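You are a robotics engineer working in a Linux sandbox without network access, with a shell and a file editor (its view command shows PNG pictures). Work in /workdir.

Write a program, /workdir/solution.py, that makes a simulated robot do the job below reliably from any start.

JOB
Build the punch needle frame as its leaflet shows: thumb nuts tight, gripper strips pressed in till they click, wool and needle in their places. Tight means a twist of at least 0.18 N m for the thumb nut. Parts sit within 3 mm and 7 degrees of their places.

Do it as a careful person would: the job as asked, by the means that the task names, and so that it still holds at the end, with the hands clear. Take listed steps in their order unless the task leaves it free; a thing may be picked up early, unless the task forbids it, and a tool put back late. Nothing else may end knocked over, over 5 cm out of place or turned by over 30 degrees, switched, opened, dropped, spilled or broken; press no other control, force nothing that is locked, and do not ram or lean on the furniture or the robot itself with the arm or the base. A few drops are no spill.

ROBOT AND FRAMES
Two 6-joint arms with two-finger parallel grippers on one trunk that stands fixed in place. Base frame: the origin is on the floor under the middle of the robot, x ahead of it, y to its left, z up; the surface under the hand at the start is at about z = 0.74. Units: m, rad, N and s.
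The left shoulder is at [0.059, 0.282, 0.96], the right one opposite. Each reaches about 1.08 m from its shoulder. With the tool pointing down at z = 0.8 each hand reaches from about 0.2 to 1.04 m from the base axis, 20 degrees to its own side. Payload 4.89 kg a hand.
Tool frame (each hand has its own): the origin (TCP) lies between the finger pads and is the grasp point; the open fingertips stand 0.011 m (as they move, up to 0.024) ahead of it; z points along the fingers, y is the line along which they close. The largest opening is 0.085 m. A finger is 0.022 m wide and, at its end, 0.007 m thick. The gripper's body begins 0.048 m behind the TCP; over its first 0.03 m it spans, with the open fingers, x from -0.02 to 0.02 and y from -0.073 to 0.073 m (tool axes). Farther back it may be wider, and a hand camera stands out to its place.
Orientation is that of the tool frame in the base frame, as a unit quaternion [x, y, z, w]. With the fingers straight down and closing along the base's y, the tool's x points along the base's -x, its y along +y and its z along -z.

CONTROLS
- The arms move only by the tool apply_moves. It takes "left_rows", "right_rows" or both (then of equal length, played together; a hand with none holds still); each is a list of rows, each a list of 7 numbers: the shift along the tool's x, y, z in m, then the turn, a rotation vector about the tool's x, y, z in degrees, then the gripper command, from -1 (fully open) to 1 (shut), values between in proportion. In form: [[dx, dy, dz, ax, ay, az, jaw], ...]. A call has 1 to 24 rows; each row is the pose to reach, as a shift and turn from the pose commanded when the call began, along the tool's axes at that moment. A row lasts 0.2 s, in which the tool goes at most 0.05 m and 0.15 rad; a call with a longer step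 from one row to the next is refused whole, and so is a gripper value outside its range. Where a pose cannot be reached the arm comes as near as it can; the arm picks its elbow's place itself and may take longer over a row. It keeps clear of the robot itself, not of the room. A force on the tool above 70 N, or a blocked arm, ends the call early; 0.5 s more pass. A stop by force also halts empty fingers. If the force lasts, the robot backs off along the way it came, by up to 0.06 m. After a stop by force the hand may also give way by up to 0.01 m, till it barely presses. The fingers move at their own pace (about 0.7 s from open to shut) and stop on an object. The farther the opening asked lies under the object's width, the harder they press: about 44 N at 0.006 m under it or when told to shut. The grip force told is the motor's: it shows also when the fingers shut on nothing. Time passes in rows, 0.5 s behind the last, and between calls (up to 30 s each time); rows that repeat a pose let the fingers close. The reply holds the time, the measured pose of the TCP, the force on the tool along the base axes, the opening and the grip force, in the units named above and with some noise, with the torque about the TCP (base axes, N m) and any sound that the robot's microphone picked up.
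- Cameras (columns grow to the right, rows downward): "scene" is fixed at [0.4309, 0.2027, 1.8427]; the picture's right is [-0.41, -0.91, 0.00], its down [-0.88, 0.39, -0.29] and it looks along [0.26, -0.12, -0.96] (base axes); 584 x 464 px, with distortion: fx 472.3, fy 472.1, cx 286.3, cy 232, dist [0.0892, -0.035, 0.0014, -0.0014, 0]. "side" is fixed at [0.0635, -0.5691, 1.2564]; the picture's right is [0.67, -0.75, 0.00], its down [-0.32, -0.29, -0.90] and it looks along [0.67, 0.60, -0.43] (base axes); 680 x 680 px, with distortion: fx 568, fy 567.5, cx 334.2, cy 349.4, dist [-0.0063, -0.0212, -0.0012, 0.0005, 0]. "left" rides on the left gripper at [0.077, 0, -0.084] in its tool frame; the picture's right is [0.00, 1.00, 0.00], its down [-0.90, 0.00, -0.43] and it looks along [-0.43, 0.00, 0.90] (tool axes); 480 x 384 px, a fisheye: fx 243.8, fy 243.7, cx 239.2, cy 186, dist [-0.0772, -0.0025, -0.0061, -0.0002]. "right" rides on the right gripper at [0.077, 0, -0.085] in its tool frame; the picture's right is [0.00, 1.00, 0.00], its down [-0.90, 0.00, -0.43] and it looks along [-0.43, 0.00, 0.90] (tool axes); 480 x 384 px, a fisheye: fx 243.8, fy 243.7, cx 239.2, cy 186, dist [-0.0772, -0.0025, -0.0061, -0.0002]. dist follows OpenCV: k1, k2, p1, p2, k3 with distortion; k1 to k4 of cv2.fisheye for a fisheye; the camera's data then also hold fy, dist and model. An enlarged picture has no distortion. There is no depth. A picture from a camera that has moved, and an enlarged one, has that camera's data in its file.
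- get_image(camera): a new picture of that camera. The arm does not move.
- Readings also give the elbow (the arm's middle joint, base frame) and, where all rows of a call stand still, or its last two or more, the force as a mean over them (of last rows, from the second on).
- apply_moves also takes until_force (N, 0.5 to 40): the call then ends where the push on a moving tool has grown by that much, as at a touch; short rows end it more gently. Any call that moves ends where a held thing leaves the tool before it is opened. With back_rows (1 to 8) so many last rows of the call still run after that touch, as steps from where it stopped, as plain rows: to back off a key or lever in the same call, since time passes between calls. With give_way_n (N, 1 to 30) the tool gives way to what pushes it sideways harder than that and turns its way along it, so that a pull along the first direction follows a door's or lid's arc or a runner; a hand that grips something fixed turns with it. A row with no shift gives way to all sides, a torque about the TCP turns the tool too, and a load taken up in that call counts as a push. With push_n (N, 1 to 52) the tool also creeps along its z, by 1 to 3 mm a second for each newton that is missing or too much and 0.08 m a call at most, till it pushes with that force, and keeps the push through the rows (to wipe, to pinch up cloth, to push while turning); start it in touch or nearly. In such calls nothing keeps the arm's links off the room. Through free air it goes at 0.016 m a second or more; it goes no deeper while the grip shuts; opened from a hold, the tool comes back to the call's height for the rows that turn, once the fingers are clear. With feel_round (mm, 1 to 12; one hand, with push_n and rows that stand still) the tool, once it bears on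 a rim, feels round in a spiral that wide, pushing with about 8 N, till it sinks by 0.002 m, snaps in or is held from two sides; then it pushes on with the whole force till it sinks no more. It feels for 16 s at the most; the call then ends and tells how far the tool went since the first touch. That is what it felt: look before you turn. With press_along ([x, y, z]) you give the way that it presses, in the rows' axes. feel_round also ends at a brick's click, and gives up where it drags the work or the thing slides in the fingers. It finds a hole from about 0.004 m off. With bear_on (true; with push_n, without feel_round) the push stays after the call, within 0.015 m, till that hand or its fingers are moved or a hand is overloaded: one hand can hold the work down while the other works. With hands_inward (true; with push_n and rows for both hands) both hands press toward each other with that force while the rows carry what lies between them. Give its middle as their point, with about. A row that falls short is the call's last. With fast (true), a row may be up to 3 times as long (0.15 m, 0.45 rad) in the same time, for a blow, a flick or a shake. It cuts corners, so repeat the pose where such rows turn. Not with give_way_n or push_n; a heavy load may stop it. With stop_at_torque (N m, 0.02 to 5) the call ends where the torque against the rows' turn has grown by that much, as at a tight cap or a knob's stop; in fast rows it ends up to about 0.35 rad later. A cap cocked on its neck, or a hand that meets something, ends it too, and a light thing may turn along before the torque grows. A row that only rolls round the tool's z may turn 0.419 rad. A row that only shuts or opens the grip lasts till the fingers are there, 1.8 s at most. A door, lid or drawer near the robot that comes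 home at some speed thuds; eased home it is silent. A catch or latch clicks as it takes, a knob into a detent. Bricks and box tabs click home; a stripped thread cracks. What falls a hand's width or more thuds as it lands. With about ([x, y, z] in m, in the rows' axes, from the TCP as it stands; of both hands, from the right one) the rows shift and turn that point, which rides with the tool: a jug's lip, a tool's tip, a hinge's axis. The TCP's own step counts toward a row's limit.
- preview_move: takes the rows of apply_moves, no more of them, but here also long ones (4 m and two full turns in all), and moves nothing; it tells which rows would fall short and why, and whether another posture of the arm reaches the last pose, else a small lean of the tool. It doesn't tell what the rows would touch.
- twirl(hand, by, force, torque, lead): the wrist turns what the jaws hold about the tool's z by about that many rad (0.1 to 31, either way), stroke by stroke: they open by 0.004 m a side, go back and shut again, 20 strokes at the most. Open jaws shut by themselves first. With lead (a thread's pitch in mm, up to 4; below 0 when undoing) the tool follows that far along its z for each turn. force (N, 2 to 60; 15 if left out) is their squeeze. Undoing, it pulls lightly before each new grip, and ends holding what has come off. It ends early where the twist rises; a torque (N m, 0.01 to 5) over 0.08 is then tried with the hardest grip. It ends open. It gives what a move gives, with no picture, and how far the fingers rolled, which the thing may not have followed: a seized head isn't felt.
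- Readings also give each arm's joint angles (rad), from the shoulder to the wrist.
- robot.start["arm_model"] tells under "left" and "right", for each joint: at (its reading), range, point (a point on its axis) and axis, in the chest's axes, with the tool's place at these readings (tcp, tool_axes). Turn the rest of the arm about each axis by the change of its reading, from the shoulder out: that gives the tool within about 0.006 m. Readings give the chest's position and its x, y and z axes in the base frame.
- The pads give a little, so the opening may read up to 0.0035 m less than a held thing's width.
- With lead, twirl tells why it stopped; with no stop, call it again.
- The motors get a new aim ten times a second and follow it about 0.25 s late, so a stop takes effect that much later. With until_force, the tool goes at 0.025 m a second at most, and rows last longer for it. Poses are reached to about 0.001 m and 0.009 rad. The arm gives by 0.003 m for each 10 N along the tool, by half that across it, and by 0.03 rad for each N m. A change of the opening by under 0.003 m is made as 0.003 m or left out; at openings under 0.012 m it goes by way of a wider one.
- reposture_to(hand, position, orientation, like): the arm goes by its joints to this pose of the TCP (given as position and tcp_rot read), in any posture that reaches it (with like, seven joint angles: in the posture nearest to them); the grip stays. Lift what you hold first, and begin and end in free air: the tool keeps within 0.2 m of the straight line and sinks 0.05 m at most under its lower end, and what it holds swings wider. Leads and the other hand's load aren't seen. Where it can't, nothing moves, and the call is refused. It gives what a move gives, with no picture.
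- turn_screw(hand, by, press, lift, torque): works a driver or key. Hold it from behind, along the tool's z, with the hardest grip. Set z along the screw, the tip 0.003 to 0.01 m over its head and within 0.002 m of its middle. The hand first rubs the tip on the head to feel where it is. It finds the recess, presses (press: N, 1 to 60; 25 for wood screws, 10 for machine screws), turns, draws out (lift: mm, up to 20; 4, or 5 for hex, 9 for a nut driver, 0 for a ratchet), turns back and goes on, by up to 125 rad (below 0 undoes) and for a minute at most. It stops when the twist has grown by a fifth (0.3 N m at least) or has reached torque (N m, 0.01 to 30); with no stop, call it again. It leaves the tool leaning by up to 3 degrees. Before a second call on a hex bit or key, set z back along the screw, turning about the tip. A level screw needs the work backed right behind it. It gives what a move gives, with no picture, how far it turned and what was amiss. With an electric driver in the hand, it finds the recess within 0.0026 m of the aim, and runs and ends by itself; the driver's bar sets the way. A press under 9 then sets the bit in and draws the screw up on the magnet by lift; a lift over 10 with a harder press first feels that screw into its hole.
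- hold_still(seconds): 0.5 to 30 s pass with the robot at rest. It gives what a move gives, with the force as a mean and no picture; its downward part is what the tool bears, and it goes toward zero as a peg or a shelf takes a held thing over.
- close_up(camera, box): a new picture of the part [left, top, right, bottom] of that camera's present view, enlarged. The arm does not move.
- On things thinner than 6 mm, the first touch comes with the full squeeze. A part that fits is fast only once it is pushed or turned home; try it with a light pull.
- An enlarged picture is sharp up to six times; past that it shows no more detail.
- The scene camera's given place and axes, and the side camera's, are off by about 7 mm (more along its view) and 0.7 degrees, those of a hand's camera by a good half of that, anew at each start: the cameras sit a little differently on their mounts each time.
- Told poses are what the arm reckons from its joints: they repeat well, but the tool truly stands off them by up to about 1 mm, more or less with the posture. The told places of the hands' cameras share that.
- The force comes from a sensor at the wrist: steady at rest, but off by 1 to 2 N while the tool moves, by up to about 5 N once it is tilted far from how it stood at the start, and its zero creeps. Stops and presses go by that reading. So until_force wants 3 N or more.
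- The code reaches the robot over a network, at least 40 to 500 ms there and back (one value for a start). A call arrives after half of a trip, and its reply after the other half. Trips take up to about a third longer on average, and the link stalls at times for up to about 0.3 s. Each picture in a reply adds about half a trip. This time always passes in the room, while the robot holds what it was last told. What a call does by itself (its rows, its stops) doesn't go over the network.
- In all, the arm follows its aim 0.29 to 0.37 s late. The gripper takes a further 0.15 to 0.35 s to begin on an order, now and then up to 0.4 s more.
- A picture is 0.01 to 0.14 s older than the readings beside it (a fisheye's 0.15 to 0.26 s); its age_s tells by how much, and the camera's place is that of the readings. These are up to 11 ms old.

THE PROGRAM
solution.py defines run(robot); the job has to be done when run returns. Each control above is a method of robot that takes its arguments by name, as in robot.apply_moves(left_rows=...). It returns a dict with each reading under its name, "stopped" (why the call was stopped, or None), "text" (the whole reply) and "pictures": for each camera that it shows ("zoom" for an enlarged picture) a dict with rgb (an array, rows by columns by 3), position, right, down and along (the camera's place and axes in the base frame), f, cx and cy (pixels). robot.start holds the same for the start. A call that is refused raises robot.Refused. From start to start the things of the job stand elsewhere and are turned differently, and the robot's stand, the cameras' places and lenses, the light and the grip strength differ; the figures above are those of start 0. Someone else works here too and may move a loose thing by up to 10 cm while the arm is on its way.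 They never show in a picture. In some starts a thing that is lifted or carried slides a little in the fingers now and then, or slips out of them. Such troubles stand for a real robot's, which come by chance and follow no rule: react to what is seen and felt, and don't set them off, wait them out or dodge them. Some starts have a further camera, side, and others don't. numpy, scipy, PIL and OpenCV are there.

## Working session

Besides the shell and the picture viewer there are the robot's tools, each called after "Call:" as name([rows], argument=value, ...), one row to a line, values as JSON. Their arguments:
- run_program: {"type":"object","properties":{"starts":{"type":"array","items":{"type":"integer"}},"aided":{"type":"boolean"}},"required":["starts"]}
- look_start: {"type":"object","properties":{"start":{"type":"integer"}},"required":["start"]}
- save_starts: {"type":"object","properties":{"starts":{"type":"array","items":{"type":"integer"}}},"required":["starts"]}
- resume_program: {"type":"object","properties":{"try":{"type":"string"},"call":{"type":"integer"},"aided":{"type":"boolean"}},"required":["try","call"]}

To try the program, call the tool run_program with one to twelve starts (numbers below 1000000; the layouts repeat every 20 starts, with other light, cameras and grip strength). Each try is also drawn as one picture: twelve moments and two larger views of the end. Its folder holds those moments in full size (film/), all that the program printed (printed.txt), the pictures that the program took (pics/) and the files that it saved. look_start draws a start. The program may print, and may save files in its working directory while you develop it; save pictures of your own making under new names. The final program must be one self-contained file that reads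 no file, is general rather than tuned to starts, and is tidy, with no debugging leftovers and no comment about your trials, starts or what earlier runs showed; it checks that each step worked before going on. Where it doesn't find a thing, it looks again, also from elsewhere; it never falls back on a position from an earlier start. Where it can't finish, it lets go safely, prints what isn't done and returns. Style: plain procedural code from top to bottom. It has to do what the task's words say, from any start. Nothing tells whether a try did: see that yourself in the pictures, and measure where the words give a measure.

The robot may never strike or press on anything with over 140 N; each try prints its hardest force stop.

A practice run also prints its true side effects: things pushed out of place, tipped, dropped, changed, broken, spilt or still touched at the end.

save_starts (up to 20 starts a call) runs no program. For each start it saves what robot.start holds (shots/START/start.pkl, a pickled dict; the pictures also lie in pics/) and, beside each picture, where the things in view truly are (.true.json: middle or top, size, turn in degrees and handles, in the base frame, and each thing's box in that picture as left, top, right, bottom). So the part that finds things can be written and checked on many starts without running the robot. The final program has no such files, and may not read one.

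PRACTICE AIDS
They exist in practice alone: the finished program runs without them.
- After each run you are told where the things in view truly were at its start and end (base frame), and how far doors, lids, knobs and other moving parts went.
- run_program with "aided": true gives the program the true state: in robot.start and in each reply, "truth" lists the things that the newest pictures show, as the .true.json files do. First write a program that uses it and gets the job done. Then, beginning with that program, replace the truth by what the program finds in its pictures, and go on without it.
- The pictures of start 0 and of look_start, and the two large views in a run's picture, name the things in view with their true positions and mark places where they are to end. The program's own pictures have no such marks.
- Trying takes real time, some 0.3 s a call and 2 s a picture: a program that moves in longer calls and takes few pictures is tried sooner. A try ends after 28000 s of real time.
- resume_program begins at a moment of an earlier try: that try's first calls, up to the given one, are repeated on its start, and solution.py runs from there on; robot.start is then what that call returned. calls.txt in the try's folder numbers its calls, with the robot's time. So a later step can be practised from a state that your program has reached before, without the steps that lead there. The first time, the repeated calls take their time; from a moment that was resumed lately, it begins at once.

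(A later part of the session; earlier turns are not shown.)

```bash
        raise Setback(f"{control} was refused: {refusal}")


def posture(hand, poses):
    """For tool poses: the reach to spare, the last joint's angle, the arm's heading, and points
    along wrist and forearm. The spare reach is negative where a joint would near its limit."""
    side, z = HANDS[hand], poses[:, :3, 2]
    shoulder = np.array([0.06, 0.42 * side, 0.96])
    wrist = poses[:, :3, 3] - 0.242 * z
    out = wrist - shoulder
    radius = norm(out[:, :2], axis=1)
    heading = np.arctan2(out[:, 1], out[:, 0]) + side * np.arcsin(0.1336 / np.maximum(radius, 0.14))
    across = np.c_[-np.sin(heading), np.cos(heading), 0 * heading]
    ahead = unit(np.cross(z, across))
    knuckle = wrist - 0.0997 * ahead
    forearm = knuckle + 0.1336 * side * across
    stretch = norm(forearm - shoulder, axis=1)
    roll = np.arctan2(-(poses[:, :3, 0] * np.cross(z, ahead)).sum(1), -(poses[:, :3, 0] * ahead).sum(1))
    sound = ((np.abs(roll) < 2.95) & (np.abs((z * across).sum(1)) < 0.93) & (stretch > 0.27)
             & (radius > 0.25) & (np.abs(heading) < 1.7) & (ahead[:, 2] > -0.9))
    joints = np.stack([wrist + 0.08 * z, wrist, knuckle, forearm], 1)
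    return np.where(sound, 0.8155 - stretch, -1), roll, heading, joints


def fingertip(opening):
    """How far the fingertips stand ahead of the TCP."""
    return 0.011 + 0.935 * (np.sqrt(0.05715 ** 2 - (opening / 2 - 0.0049) ** 2) - 0.043)


def gripper(opening):
    """The gripper's blocks in the tool frame: fingertips, fingers, then knuckles, body and camera."""
    gap, tip = opening * 500, fingertip(opening) * 1000
    pairs = [(22, 7, tip - 8, tip, gap + 3.5), (22, 13, tip - 40, tip - 8, gap + 6.5),
             (39, 30, tip - 58, tip - 38, gap + 16), (39, 50, -90, tip - 58, 40 + gap / 5)]
    return np.array([box(*pair[:4], y=side * pair[4]) for pair in pairs for side in (-1, 1)]
                    + [box(60, 75, -100, -62), rod(80, -170, -100), box(34, 30, -115, -75, 83),
                       box(50, 40, -125, -105, 50), box(24, 40, -120, -75, -48)])


def gripper_balls(opening, known={}):
    """The gripper as balls in the tool frame: rows of x, y, z and radius."""
    key = round(opening * 2000)
    if key not in known:
        sizes = [(0.005, 0.0008)] * 2 + [(0.008, 0.0025)] * 2 + [(0.018, 0.009)] * 4 + [(0.024, 0.012)] * 5
        shells = [(shell(block, *size), size[1]) for block, size in zip(gripper(key / 2000), sizes)]
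        known[key] = np.vstack([np.c_[points, np.full(len(points), radius)] for points, radius in shells])
    return known[key]


def clearance(packed, T, balls, enough):
    """The least gap between balls that ride at pose T and the blocks, up to enough."""
    points, least = put(T, balls[:, :3]), enough
    middle = points.mean(0)
    packed = near(packed, middle, (norm(points - middle, axis=1) + balls[:, 3]).max() + enough)
    if len(packed[0]):
        least = min(least, (distances(packed, points) - balls[:, 3]).min())
    return least


def arm_clearance(packed, joints):
    return distances(packed, joints.reshape(-1, 3)).min(0).reshape(len(joints), -1).min(1) - 0.06


def hand_balls(hand):
    """The hand as it is now, with what it holds."""
    balls, load = gripper_balls(readings[hand + "_opening"]), held_by(hand)
    if load:
        points = put(load["grip"], load["kind"]["hull"])
        balls = np.vstack([balls, np.c_[points, np.full(len(points), 0.002)]])
    return balls


def slide(start, end, step):
    """Poses along a straight line and the shortest turn."""
    turn, shift = turn_of(end @ inv(start)), end[:3, 3] - start[:3, 3]
    count = int(max(norm(shift) / step, norm(turn) / 0.1)) + 1
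    return [shifted(turned(start, turn * k / count, start[:3, 3]), shift * k / count) for k in range(1, count + 1)]


def glide(hand, start, end):
    """Poses along a straight line, turning the way round that keeps the wrist within its range."""
    _, roll, heading, _ = posture(hand, np.array([start, end]))
    ends = []
    for T in (start, end):
        lean = unit(np.cross(-UP, T[:3, 2])) * np.arccos(np.clip(-T[2, 2], -1, 1))
        level = pose(turn=-lean) @ T @ DOWN
        ends.append(np.r_[T[:3, 3], lean, np.arctan2(level[1, 0], level[0, 0])])
    change = ends[1] - ends[0]
    change[6] += 2 * np.pi * round((np.diff(heading - roll)[0] - change[6]) / (2 * np.pi))
    count = int(max(norm(change[:3]) / 0.04, (norm(change[3:6]) + abs(change[6])) / 0.135)) + 1
    steps = [ends[0] + change * k / count for k in range(1, count + 1)]
    return [pose(s[:3], s[3:6]) @ flat(0, 0, 0, s[6]) @ DOWN for s in steps]


def rows(hand, poses):
    steps = inv(aim[hand]) @ np.array(poses)
    jaw = np.full(len(steps), np.clip(1 - 2 * jaws[hand] / WIDEST, -1, 1))
    return {hand + "_rows": np.c_[steps[:, :3, 3], np.degrees(turn_of(steps)), jaw].tolist()}


def apart(a, b):
    """The distance and the angle between two poses."""
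    return norm(a[:3, 3] - b[:3, 3]), norm(turn_of(a @ inv(b)))


def follow(hand, poses):
    """Moves through free air and comes to rest."""
    poses = list(poses) + [poses[-1]]
    for first in range(0, len(poses), 22):
        stretch = poses[first:first + 22]
        stopped = call("apply_moves", **rows(hand, stretch))["stopped"]
        aim[hand] = stretch[-1]
        off, askew = apart(aim[hand], tool[hand])
        if stopped or off > 0.003 or askew > 0.025:
            aim[hand] = tool[hand]
        if stopped or off > 0.015 or askew > 0.1:
            raise Setback(f"the {hand} hand did not get through: {stopped or 'it fell short'}")


def feel(hand, shift, force=5.0, step=0.005):
    """Moves in a straight line until something is touched; returns the length that was left."""
    start, way = aim[hand], unit(shift)
    poses = slide(start, shifted(start, shift), max(step, norm(shift) / 23))
    if not call("apply_moves", **rows(hand, poses), until_force=force)["stopped"]:
        aim[hand] = poses[-1]
        return 0.0
    gone = (tool[hand] - start)[:3, 3] @ way
    aim[hand] = shifted(start, gone * way)
    return max(norm(shift) - gone, 1e-4)


def press(hand, force, seconds, **options):
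    """Presses straight down with that force; returns the reply."""
    reply = call("apply_moves", **rows(hand, [aim[hand]] * round(seconds * 5)), push_n=force,
                 press_along=(-aim[hand][2, :3]).tolist(), **options)
    aim[hand] = shifted(aim[hand], (tool[hand] - aim[hand])[:3, 3])
    return reply


def set_jaws(hand, opening):
    jaws[hand] = opening
    call("apply_moves", **rows(hand, [aim[hand]] * 2))
    return readings[hand + "_opening"]


def ways_to(hand, goal):
    """Ways to the goal that rise, cross and sink again: the lowest first."""
    start = aim[hand]
    shoulder = np.array([0.06, 0.42 * HANDS[hand], 0.96])
    for height in np.arange(min(start[2, 3], goal[2, 3]), 1.25, 0.02):
        for inward in (0, 0.03, 0.08):
            tops = []
            for T in (start, goal):
                rise = max(height - T[2, 3], 0)
                back = unit((shoulder - T[:3, 3]) * [1, 1, 0]) * min(inward, rise)
                tops.append(shifted(T, rise * UP + back))
            yield slide(start, tops[0], 0.03), glide(hand, *tops), slide(tops[1], goal, 0.03)


def travel(hand, goal, alone=True):
    """Takes the hand, with its load, to the goal by a way that is clear and within reach."""
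    if alone:
        park(OTHER[hand])
    packed, balls = obstacles(), hand_balls(hand)
    at_ends = [clearance(packed, T, balls, 0.012) - 0.002 for T in (aim[hand], goal)]
    for up, across, down in ways_to(hand, goal):
        way = np.array([aim[hand], *up, *across, *down])
        spare, roll, _, joints = posture(hand, way)
        if spare.min() < min(spare[0], 0) or np.abs(np.diff(roll)).max() > 1:
            continue
        if arm_clearance(packed, joints).min() < 0:
            continue
        stages = (([up[-1], *across], 0.012), ([aim[hand], *up], at_ends[0]), ([across[-1], *down], at_ends[1]))
        if all(clearance(packed, T, balls, needed) >= needed for poses, needed in stages
               for a, b in zip(poses, poses[1:]) for T in slide(a, b, 0.014)):
            moving = [b for a, b in zip(way, way[1:]) if sum(apart(a, b)) > 1e-6]
            return follow(hand, moving or [goal])
    raise Setback(f"the {hand} hand has no clear way")


def park(hand):
    resting = flat(0.38, 0.56 * HANDS[hand], 1.1) @ DOWN
    if apart(aim[hand], resting)[0] > 0.02:
        travel(hand, resting, alone=False)


E
cat > p2_see.py <<'E'
# ---------------------------------------------------------------- seeing

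LENS = pose((0.077, 0, -0.0845), (0, -0.4457, 0)) @ pose(turn=(0, 0, np.pi / 2))
SIGHT = unit(np.array([-0.22, 0, 1]))
mount = {hand: np.eye(4) for hand in HANDS}
wood = {hand: np.array([0.23, -0.37, 5.24]) for hand in HANDS}


def pixels(picture, points):
    """Where points, given in the camera's frame, show in the picture."""
    return points[..., :2] / np.maximum(points[..., 2:], 1e-3) * picture["f"] + picture["centre"]


def eye_of(picture):
    return picture["told"] @ mount[picture["hand"]]


def sample(image, at):
    """The image at those pixels, and which of them lie in it."""
    column, row = np.rint(at[..., 0]).astype(int), np.rint(at[..., 1]).astype(int)
    inside = (column > 2) & (row > 2) & (column < image.shape[1] - 3) & (row < image.shape[0] - 3)
    return image[row * inside, column * inside], inside


def snap(hand, points, margin=0.01):
    """An enlarged picture of the points, with a mask of what the hands leave free."""
    camera = link["robot"].start["pictures"][hand]
    local = put(inv(tool[hand] @ LENS), points)
    angle = np.minimum(np.arctan2(norm(local[:, :2], axis=1), local[:, 2]), 0.8)
    at = unit(local[:, :2]) * (angle * (1 + camera["dist"][0] * angle ** 2) * camera["f"])[:, None]
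    height, width = camera["rgb"].shape[:2]
    half = np.clip(np.ptp(at, axis=0).max() / 2 + margin / norm(local, axis=1).min() * camera["f"], 30, 165)
    middle = (at.min(0) + at.max(0)) / 2 + [camera["cx"], camera["cy"]]
    middle = np.clip(middle, half, [width - half, height - half])
    shot = call("close_up", camera=hand, box=[int(v) for v in (*middle - half, *middle + half)])["pictures"]["zoom"]
    axes = Rotation.from_matrix(np.stack([shot["right"], shot["down"], shot["along"]], 1))
    picture = dict(hand=hand, told=pose(shot["position"], axes.as_rotvec()), f=shot["f"],
                   centre=np.array([shot["cx"], shot["cy"]]), rgb=shot["rgb"], maps={},
                   smooth=cv2.GaussianBlur(shot["rgb"].astype(np.float32), (0, 0), 0.7))
    free = np.ones(shot["rgb"].shape[:2], np.uint8)
    for block in gripper(readings[hand + "_opening"])[:8]:
        corners = put(inv(eye_of(picture)) @ tool[hand], shell(block, 1.0, -0.002))
        at = np.clip(pixels(picture, corners), -3000, 3000).astype(np.int32)
        cv2.fillConvexPoly(free, cv2.convexHull(at), 0)
    picture["free"] = free
    picture["beside"] = [(gripper(readings[OTHER[hand] + "_opening"]), tool[OTHER[hand]])]
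    return picture


def outline(kind, eye):
    """Points and directions along the edges that an eye (in the thing's frame) sees of it."""
    edges = [kind["edges"]]
    for block in kind["solids"][kind["solids"][:, 6] > 0]:
        away = (eye - block[:3])[:2]
        for side in (-1, 1) if norm(away) > 1.5 * block[3] else ():
            angle = np.arctan2(away[1], away[0]) + side * np.arccos(block[3] / norm(away))
            out = np.array([np.cos(angle), np.sin(angle), 0])
            edges.append(stroke(block[:3] + out * block[3] - UP * block[5],
                                block[:3] + out * block[4] + UP * block[5], kind["spacing"]))
    edges = np.vstack(edges)
    return edges[~hidden(kind["own"], edges[:, :3], eye, 0.0003)]


def screens(picture, thing):
    """What may hide a thing in a picture: the other things, held or not, and the other hand."""
    return pack(picture["beside"] + [(t["kind"]["solids"], t["pose"]) for t in things if t is not thing])


def unhidden(picture, screen, seen_as, points):
    """Which of a thing's points show; seen_as is its pose in the camera's frame."""
    eye = eye_of(picture)
    free, inside = sample(picture["free"], pixels(picture, put(seen_as, points)))
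    return inside & (free > 0) & ~hidden(screen, put(eye @ seen_as, points), eye[:3, 3], 0.0007)


def match_edges(picture, kind, screen, seen_as, width):
    """Pairs the outline with the steps in colour nearby: points, normals, pixels and weights."""
    edges = outline(kind, inv(seen_as)[:3, 3])
    edges = edges[unhidden(picture, screen, seen_as, edges[:, :3])]
    at = pixels(picture, put(seen_as, edges[:, :3]))
    along = unit(pixels(picture, put(seen_as, edges[:, :3] + 1e-4 * edges[:, 3:])) - at)
    normal = along[:, ::-1] * [1, -1]
    if not len(edges):
        return edges[:, :3], normal, at, np.zeros(0)
    offsets = np.arange(-int(2.5 * width) - 3, int(2.5 * width) + 4)
    profile = 0
    for aside in (-1.2, 0, 1.2):
        line = ((at + aside * along)[:, None] + offsets[:, None] * normal[:, None]).astype(np.float32)
        profile += cv2.remap(picture["smooth"], line, None, cv2.INTER_LINEAR, borderMode=cv2.BORDER_REPLICATE) / 3
    change = norm(profile[:, 2:] - profile[:, :-2], axis=2)
    before, here, after = change[:, :-2], change[:, 1:-1], change[:, 2:]
    peak = (here > before) & (here >= after) & (here > 7)
    offsets = offsets[2:-2] + peak * 0.5 * (before - after) / np.minimum(before - 2 * here + after, -1e-6)
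    best = np.arange(len(at)), (np.minimum(here * peak, 60) * np.exp(-0.5 * (offsets / (1.5 * width)) ** 2)).argmax(1)
    return edges[:, :3], normal, at + offsets[best][:, None] * normal, np.minimum((here * peak)[best], 40) / 40


def align(pictures, thing, seen_as, leeway, reach):
    """Fits x so that the thing, at the poses seen_as(x) in the cameras' frames, meets the pictures'
    edges. leeway is how far each x is likely from 0; reach is how far off the edges may be, in m."""
    x, leeway = np.zeros(len(leeway)), np.array(leeway)
    screen = [screens(picture, thing) for picture in pictures]
    widest = max(reach * p["f"] / norm(put(T, thing["kind"]["middle"])) for p, T in zip(pictures, seen_as(x)))
    for width in np.r_[np.geomspace(max(widest, 1.5), 1, 6), 1]:
        pairs = [match_edges(p, thing["kind"], s, T, width) for p, s, T in zip(pictures, screen, seen_as(x))]

        def misfit(x):
            return np.concatenate([((pixels(p, put(T, points)) - at) * normal).sum(1)
                                   for p, T, (points, normal, at, _) in zip(pictures, seen_as(x), pairs)])

        errors, strength, step = misfit(x), np.concatenate([pair[3] for pair in pairs]), 0 * x
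        slopes = np.stack([(misfit(x + 1e-5 * axis) - errors) / 1e-5 for axis in np.eye(len(x))], 1)
        for _ in range(6):
            weights = 0.1 * strength / (1 + ((errors + slopes @ step) / width) ** 2) ** 2 / width
            normal_matrix = slopes.T @ (slopes * weights[:, None]) + np.diag(leeway ** -2.0)
            step = -np.linalg.solve(normal_matrix, slopes.T @ (weights * errors) + x / leeway ** 2)
        x = x + step
    return x


def tints(rgb):
    logs = np.log(rgb.astype(np.float32) + 8)
    return np.stack([logs[..., 0] - logs[..., 1], logs[..., 2] - logs[..., 1], logs[..., 1]], -1)


def likeness(rgb, hand, kind):
    """From 0 to 1: how well colours go with that kind of thing."""
    spread = np.array([0.1, 0.14, 0.6]) + 0.3 * np.abs(kind["tint"]) * [1, 1, 0]
    return np.exp(-0.5 * (((tints(rgb) - wood[hand] - kind["tint"]) / spread) ** 2).sum(-1) ** 2 / 4)


def quality(picture, thing):
    """From 0 to 1: how well the picture's edges and colours bear out the thing at its pose."""
    kind, seen_as, screen = thing["kind"], inv(eye_of(picture)) @ thing["pose"], screens(picture, thing)
    slack = max(1.2, 0.0007 * picture["f"] / norm(put(seen_as, kind["middle"])))
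    points, normal, at, strength = match_edges(picture, kind, screen, seen_as, slack / 1.2)
    skin = kind["skin"][~hidden(kind["own"], kind["skin"], inv(seen_as)[:3, 3], 0.0003)]
    skin = skin[unhidden(picture, screen, seen_as, skin)]
    if len(points) < 20 or len(skin) < 3:
        return 0.0
    met = (norm(pixels(picture, put(seen_as, points)) - at, axis=1) < slack) * np.minimum(2 * strength, 1)
    colours = sample(picture["smooth"], pixels(picture, put(seen_as, skin)))[0]
    return met.mean() * min(1, likeness(colours, picture["hand"], kind).mean() / 0.6)


def refit(pictures, thing, leeway, reach, frame=None):
    """Corrects a thing's pose; leeway holds for shifts and turns in frame (default: about its
    middle, in base axes). Returns the worst of the pictures' qualities."""
    frame = pose(middle_of(thing)) if frame is None else frame
    inner, views = inv(frame) @ thing["pose"], [inv(eye_of(p)) @ frame for p in pictures]
    x = align(pictures, thing, lambda x: [view @ pose(x[:3], x[3:]) @ inner for view in views], leeway, reach)
    thing["pose"] = frame @ pose(x[:3], x[3:]) @ inner
    return min(quality(picture, thing) for picture in pictures)


def coarse_maps(picture, scale):
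    """The picture shrunk, and for eight directions how clear an edge runs near each pixel."""
    if scale not in picture["maps"]:
        small = cv2.resize(picture["smooth"], None, fx=scale, fy=scale, interpolation=cv2.INTER_AREA)
        dx, dy = (cv2.Sobel(small, -1, *order) / 4 for order in ((1, 0), (0, 1)))
        change = [norm(np.cos(a) * dx + np.sin(a) * dy, axis=2) for a in np.arange(8) * np.pi / 8]
        clear = np.clip((np.stack(change, -1) - np.stack(change[4:] + change[:4], -1) - 4) / 24, 0, 1)
        clear = 0.6 * cv2.dilate(clear, np.ones((3, 3))) + 0.4 * clear
        free = cv2.resize(picture["free"], small.shape[1::-1], interpolation=cv2.INTER_NEAREST)
        picture["maps"][scale] = small, clear.astype(np.float32), free
    return picture["maps"][scale]


def guesses(picture, name, around, radius, rests):
    """Likely poses of such a thing within radius of a point, the likeliest first."""
    kind, eye = KINDS[name], eye_of(picture)
    view, step = inv(eye), np.clip(kind["size"] / 50, 0.002, 0.006)
    scale = min(1.0, round(2 * norm(eye[:3, 3] - around) / picture["f"] / step * 20) / 20 + 0.05)
    small, clear, free = coarse_maps(picture, scale)
    alike = likeness(small, picture["hand"], kind)
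    offsets = grid(*[np.arange(-radius, radius + step, step)] * 2)
    spots = np.c_[offsets + around[:2], floor_at(offsets + around[:2]) if name not in FIXTURES else 0 * offsets[:, 0] + TABLE]

    def where(points):
        return (pixels(picture, put(view, points)) + 0.5) * scale - 0.5

    found = []
    for rest in rests:
        upright = rest[2, 2] > 0.9
        span = 2 * np.pi / (kind["folds"] if upright else 1)
        extent = norm(put(rest, kind["hull"])[:, :2], axis=1).max()
        yaws = np.linspace(0, span, 1 if upright and kind["folds"] > 4 else int(span * extent / step / 1.5) + 1, endpoint=False)
        wide = int(0.008 / step * 4) + 1
        hopeful, inside = sample(cv2.dilate(alike, np.ones((wide, wide))), where(spots + put(rest, kind["middle"])))
        places = spots[inside & (hopeful > 0.5)]
        tiles = np.floor((places[:, :2] - around[:2]) / max(0.08, extent) + 0.5) @ [1, 100]
        for tile, yaw in itertools.product(np.unique(tiles), yaws):
            shifts = places[tiles == tile]
            T = flat(0, 0, 0, yaw) @ rest
            local_eye = put(inv(T), eye[:3, 3] - shifts.mean(0))
            edges = outline(kind, local_eye)
            edges = edges[::len(edges) // 70 + 1]
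            skin = kind["skin"][~hidden(kind["own"], kind["skin"], local_eye, 0.0003)]
            skin = put(T, skin[::len(skin) // 20 + 1])
            colour, inside = sample(alike, where(skin + shifts[:, None]))
            colour = np.minimum((colour * inside).sum(1) / np.maximum(inside.sum(1), 1) / 0.7, 1)
            if colour.max() < 0.5:
                continue
            points = put(T, edges[:, :3])
            along = where(put(T, edges[:, :3] + 1e-4 * edges[:, 3:]) + shifts.mean(0)) - where(points + shifts.mean(0))
            direction = np.rint(np.arctan2(-along[:, 0], along[:, 1]) * 8 / np.pi).astype(int) % 8
            shifts, colour = shifts[colour >= 0.5], colour[colour >= 0.5]
            at = where(points + shifts[:, None])
            shown, inside = sample(free, at)
            shown = shown * inside
            index = np.rint(at).astype(int) * inside[..., None]
            edge = (clear[index[..., 1], index[..., 0], direction] * shown).sum(1)
            scores = colour * edge / np.maximum(shown.sum(1), 0.8 * len(points))
            found += [(scores[i], shifted(T, shifts[i])) for i in np.argsort(-scores)[:40] if scores[i] > 0.25]
    best = []
    for _, T in sorted(found, key=lambda pair: -pair[0]):
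        if len(best) < 10 and all(norm((T - other)[:3, 3]) > 4 * step or (T[:3, :3] * other[:3, :3]).sum() < 2.7 for other in best):
            best.append(T)
    return best


FIXTURES = ("base", "wide tray", "narrow tray")
LEVEL = (0.01, 0.01, 0.001, 0.002, 0.002, 0.1)
GOOD = 0.45


def overlaps(thing, other):
    """Whether two things would take up the same room."""
    inner = put(inv(other["pose"]) @ thing["pose"], thing["kind"]["skin"])
    return (distances(other["kind"]["own"], inner).min(0) < 0.001).mean() > 0.25


def spot(picture, name, around, radius, count, upset=False):
    """Adds up to count such things that the picture shows near a point; returns them."""
    kind, trials = KINDS[name], []
    for T in guesses(picture, name, np.array(around), radius, kind["rests"][:None if upset else 1]):
        trial = dict(name=name, kind=kind, pose=T)
        trials.append((refit([picture], trial, LEVEL, np.clip(kind["size"] / 60, 0.002, 0.005)), trial))
    spotted = []
    for score, trial in sorted(trials, key=lambda pair: -pair[0]):
        rivals = [t for t in things if (t["name"] in FIXTURES) == (name in FIXTURES) and t["name"] != "rack"]
        if score > GOOD and len(spotted) < count and not any(overlaps(trial, t) or overlaps(t, trial) for t in rivals):
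            spotted.append(add(name, trial["pose"]))
            spotted[-1]["score"] = score
    return spotted


def viewpoint(hand, point, distance, like):
    """A tool pose, as like the given one as reach and room allow, whose camera looks at the point."""
    leans = [(0, 0, 0)] + [size * np.array([np.cos(a), np.sin(a), 0]) for size in (0.2, 0.4, 0.6) for a in np.arange(8) * np.pi / 4]
    poses, costs = [], []
    for lean, yaw in itertools.product(leans, np.arange(-5, 7) * np.pi / 6):
        T = pose(turn=lean) @ flat(0, 0, 0, yaw) @ pose(turn=turn_of(like))
        poses.append(shifted(T, point - put(T, LENS[:3, 3] + distance * SIGHT)))
        costs.append(norm(lean) + 0.3 * abs(yaw))
    spare, _, _, joints = posture(hand, np.array(poses))
    packed, balls = obstacles(), hand_balls(hand)
    usable = (spare > 0.01) & (arm_clearance(packed, joints) > 0.02)
    for k in np.argsort(costs):
        if usable[k] and poses[k][2, 2] < -0.5 and clearance(packed, poses[k], balls, 0.02) >= 0.02:
            return poses[k]
    raise Setback(f"the {hand} hand cannot look there")


def look(hand, point, distance, radius, like=DOWN):
    """Goes to look at what lies within radius of a point."""
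    travel(hand, viewpoint(hand, point, distance, like))
    return snap(hand, point + radius * np.array([[1, 0, 0], [-1, 0, 0], [0, 1, 0], [0, -1, 0]]), 0)


def calibrate(hand, base):
    """Finds how the camera truly sits on the hand, and the wood's colour, from views of the base."""
    pictures, sightings = [], []
    for yaw, lean, aside, distance in ((0, 0, 0, 0.4), (1.4, 0.3, 0.04, 0.3), (0, -0.3, 0, 0.27), (-1.4, 0, -0.04, 0.3)):
        point = put(base["pose"], (aside, 0, 0))
        like = flat(0, 0, 0, yaw) @ DOWN @ pose(turn=(0, lean, 0))
        picture = look(hand, point, distance, 0.2, like)
        before = base["pose"]
        forget(base)
        seen = spot(picture, "base", before[:3, 3], 0.025, 1)
        things[:] = [t for t in things if t["name"] != "base"] + [base]
        if seen:
            pictures.append(picture)
            sightings.append(inv(eye_of(picture)) @ seen[0]["pose"])
    if len(pictures) < 3:
        raise Setback("the base does not show where it was")
    corners = shell(base["kind"]["solids"][0], 1.0)
    leeway = np.array([0.02, 0.02, 0.001, 1e-4, 1e-4, 0.1] + [0.004] * 3 + [0.008] * 3)

    def seen_as(x):
        return [inv(p["told"] @ pose(x[6:9], x[9:])) @ base["pose"] @ pose(x[:3], x[3:6]) for p in pictures]

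    def misfit(x):
        errors = [pixels(p, put(T, corners)) - pixels(p, put(S, corners)) for p, T, S in zip(pictures, seen_as(x), sightings)]
        return np.r_[np.ravel(errors) / 3, x / leeway]

    rough = least_squares(misfit, np.zeros(12), x_scale=leeway, loss="soft_l1").x
    x = rough + align(pictures, base, lambda x: seen_as(rough + x), leeway, 0.004)
    base["pose"], mount[hand] = base["pose"] @ pose(x[:3], x[3:6]), pose(x[6:9], x[9:])
    if min(quality(picture, base) for picture in pictures) < GOOD:
        raise Setback("the views of the base do not agree")
    board = put(inv(eye_of(pictures[0])) @ base["pose"], grid(np.linspace(-0.12, 0.1, 20), np.linspace(-0.06, 0.06, 20), [0]))
    wood[hand] = np.median(tints(sample(pictures[0]["smooth"], pixels(pictures[0], board))[0]), 0)


E
cd /workdir; cat > dev/e5.py <<'E'
import pickle,time
LOG=[]
_snap=snap
def snap(*a,**k):
    p=_snap(*a,**k); LOG.append({k:v for k,v in p.items() if k not in('smooth','maps')}); LOG[-1].update(tool=tool[p['hand']].copy(),w=readings[p['hand']+'_opening'],tag=TAG[0]); return p
TAG=['']
def run(robot):
    link['robot']=robot; note(robot.start)
    for h in HANDS: aim[h]=tool[h]; jaws[h]=0.085
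    truth=robot.start.get('truth')
    try:
        for h in HANDS: park(h); set_jaws(h,0.0)
        TAG[0]='base'
        p=look('left',np.array([0.72,0.1,TABLE]),0.5,0.3)
        t=time.time(); base=spot(p,'base',[0.72,0.1,TABLE],0.2,1)[0]; print('base',base['pose'][:3,3].round(4),base['score'],time.time()-t)
        for h,ys in (('left',(0.45,0.15)),('right',(-0.25,0.05))):
            TAG[0]='cal'
            try: calibrate(h,base)
            except Setback as e: print(e)
            print(h,(mount[h][:3,3]*1e3).round(1),(turn_of(mount[h])*1e3).round(1),base['pose'][:3,3].round(4),turn_of(base['pose']).round(4),wood[h].round(2))
            TAG[0]='sweep'
            for y in ys:
                for dx in ((0,-0.2) if abs(y-0.1)>0.2 else (-0.2,)):
                    look(h,np.array([base['pose'][0,3]-0.04+dx,base['pose'][1,3]-0.1+y,TABLE]),0.45,0.24)
    finally:
        pickle.dump(dict(LOG=LOG,mount=mount,wood=wood,things=[(t['name'],t['pose']) for t in things]),open('geo.pkl','wb'))
E
cat src/p0_shapes.py src/p1_arm.py src/p2_see.py > dev/core.py; cat dev/core.py dev/e5.py > solution.py
cat > dev/t1.py <<'E'
import time; t=time.time()
from core import *
import pickle
print('import',time.time()-t)
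for n,k in KINDS.items(): print(n,len(k['edges']),len(k['skin']),len(k['hull']))
print(len(gripper_balls(0.03)),LENS.round(3))
L=pickle.load(open('../runs/004_start7/geo7.pkl','rb'))
cal={h:pickle.load(open(f'cal_{h}_0.pkl','rb'))[4:] for h in('left','right')}
for h in HANDS: mount[h]=pose(cal[h][:3],cal[h][3:6])
def conv(l):
    s=l['cam']; ax=Rotation.from_matrix(np.stack([s['right'],s['down'],s['along']],1))
    return dict(hand=l['h'],told=pose(s['position'],ax.as_rotvec()),f=s['f'],centre=np.array([s['cx'],s['cy']]),rgb=s['rgb'],maps={},smooth=cv2.GaussianBlur(s['rgb'].astype(np.float32),(0,0),.7),free=np.ones((480,480),np.uint8),beside=[(gripper(0),flat(0,0,3))])
done=set()
for l in L:
    if l['tag'] in done: continue
    done.add(l['tag']); p=conv(l); e=eye_of(p); d=e[:3,:3]@np.r_[([240,240]-p['centre'])/p['f'],1]; c=e[:3,3]+d*(0.76-e[2,3])/d[2]
    for n in dict(base=['base'],leg=['leg'],needle=['needle','spindle'],strips=['long strip','short strip'],rails=['long rail','short rail'],nut=['nut'],wool=['wool']).get(l['tag'],[]):
        t=time.time(); r=spot(p,n,c,0.12,4); print(n,'%.1fs'%(time.time()-t),[(x['pose'][:3,3].round(4).tolist(),round(x['score'],2)) for x in r])
E
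cd dev; python3 t1.py
```

```text
import 1.149641513824463
base 1073 847 1340
wide tray 1108 1088 1668
narrow tray 850 356 850
rack 648 308 346
leg 436 398 146
spindle 52 260 36
long rail 692 64 328
short rail 634 195 248
nut 178 148 44
long strip 372 148 84
short strip 404 242 54
wool 353 828 232
needle 224 388 136
358 [[ 0.    -0.902 -0.431  0.077]
 [ 1.     0.     0.     0.   ]
 [ 0.    -0.431  0.902 -0.084]
 [ 0.     0.     0.     1.   ]]
base 2.8s [([0.6298, 0.1149, 0.7639], np.float32(0.87))]
leg 0.3s [([0.5754, -0.296, 0.7403], np.float32(0.71)), ([0.6512, -0.2984, 0.74], np.float32(0.61)), ([0.5005, -0.2951, 0.7401], np.float32(0.6))]
needle 0.2s []
spindle 0.2s [([0.7175, -0.1941, 0.7402], np.float32(0.82)), ([0.708, -0.1939, 0.7399], np.float32(0.59)), ([0.7064, -0.276, 0.74], np.float32(0.54)), ([0.742, -0.2924, 0.74], np.float32(0.48))]
long strip 0.6s [([0.5813, -0.1133, 0.7399], np.float32(0.97)), ([0.5805, -0.1552, 0.7398], np.float32(0.97))]
short strip 1.0s [([0.5803, -0.197, 0.7398], np.float32(0.95))]
long rail 1.0s [([0.5968, 0.509, 0.7405], np.float32(0.92)), ([0.5917, 0.5681, 0.7407], np.float32(0.86)), ([0.6387, 0.3843, 0.74], np.float32(0.45))]
short rail 1.2s [([0.6023, 0.4498, 0.7403], np.float32(0.84))]
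nut 0.1s [([0.464, 0.0558, 0.7404], np.float32(0.87))]
wool 0.1s [([0.4611, -0.01, 0.7401], np.float32(0.56))]
```

Call:
run_program(starts=[36])

```text
start 36: the program ran to its end; ended at 85 s after 35 calls; force stops 0; side effects: none; picture: runs/007_start36/film.png
truly, at the start (base frame, m): frame base middle [0.682, 0.21, 0.763], turned -90.0 degrees; frame leg middle [0.524, -0.195, 0.813], turned -90.0 degrees; frame leg middle [0.596, -0.195, 0.813], turned -90.0 degrees; frame leg middle [0.668, -0.195, 0.813], turned -90.0 degrees; frame leg middle [0.74, -0.195, 0.813], turned -90.0 degrees; long rail middle [0.615, 0.651, 0.756], turned -6.0 degrees; long rail middle [0.61, 0.593, 0.756], turned -6.0 degrees; short rail middle [0.604, 0.535, 0.756], turned -6.0 degrees; short rail middle [0.598, 0.478, 0.756], turned -6.0 degrees; wool spindle middle [0.732, -0.095, 0.791], turned -90.0 degrees; rug wool cake middle [0.487, 0.087, 0.767], turned -91.0 degrees; rug needle middle [0.732, -0.14, 0.809], turned -90.0 degrees; thumb nut middle [0.491, 0.342, 0.754], turned -91.0 degrees; thumb nut middle [0.49, 0.284, 0.754], turned -91.0 degrees; thumb nut middle [0.489, 0.226, 0.754], turned -91.0 degrees; thumb nut middle [0.49, 0.18, 0.754], turned 144.0 degrees
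truly, at the end (base frame, m): frame base middle [0.682, 0.21, 0.763], turned -90.0 degrees; frame leg middle [0.524, -0.195, 0.813], turned -90.0 degrees; frame leg middle [0.596, -0.195, 0.813], turned -90.0 degrees; frame leg middle [0.668, -0.195, 0.813], turned -90.0 degrees; frame leg middle [0.74, -0.195, 0.813], turned -90.0 degrees; long rail middle [0.615, 0.651, 0.756], turned -6.0 degrees; long rail middle [0.61, 0.593, 0.756], turned -6.0 degrees; short rail middle [0.604, 0.535, 0.756], turned -6.0 degrees; short rail middle [0.598, 0.478, 0.756], turned -6.0 degrees; wool spindle middle [0.732, -0.095, 0.791], turned -90.0 degrees; rug wool cake middle [0.487, 0.087, 0.767], turned -91.0 degrees; rug needle middle [0.732, -0.14, 0.809], turned -90.0 degrees; thumb nut middle [0.491, 0.342, 0.754], turned -91.0 degrees; thumb nut middle [0.49, 0.284, 0.754], turned -91.0 degrees; thumb nut middle [0.489, 0.226, 0.754], turned -91.0 degrees; thumb nut middle [0.49, 0.18, 0.754], turned 144.0 degrees
base [0.6774 0.2079 0.7661] 0.99854225 6.294987678527832
left [2.7 2.1 4. ] [-1.2 -4.2  4.1] [0.682  0.2095 0.7653] [ 5.0000e-04  4.0000e-04 -1.5745e+00] [ 0.22 -0.43  5.35]
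right [-2.   3.2 -4.6] [14.   3.7  4. ] [0.6821 0.21   0.7647] [ 5.0000e-04  4.0000e-04 -1.5729e+00] [ 0.23 -0.38  5.12]
```

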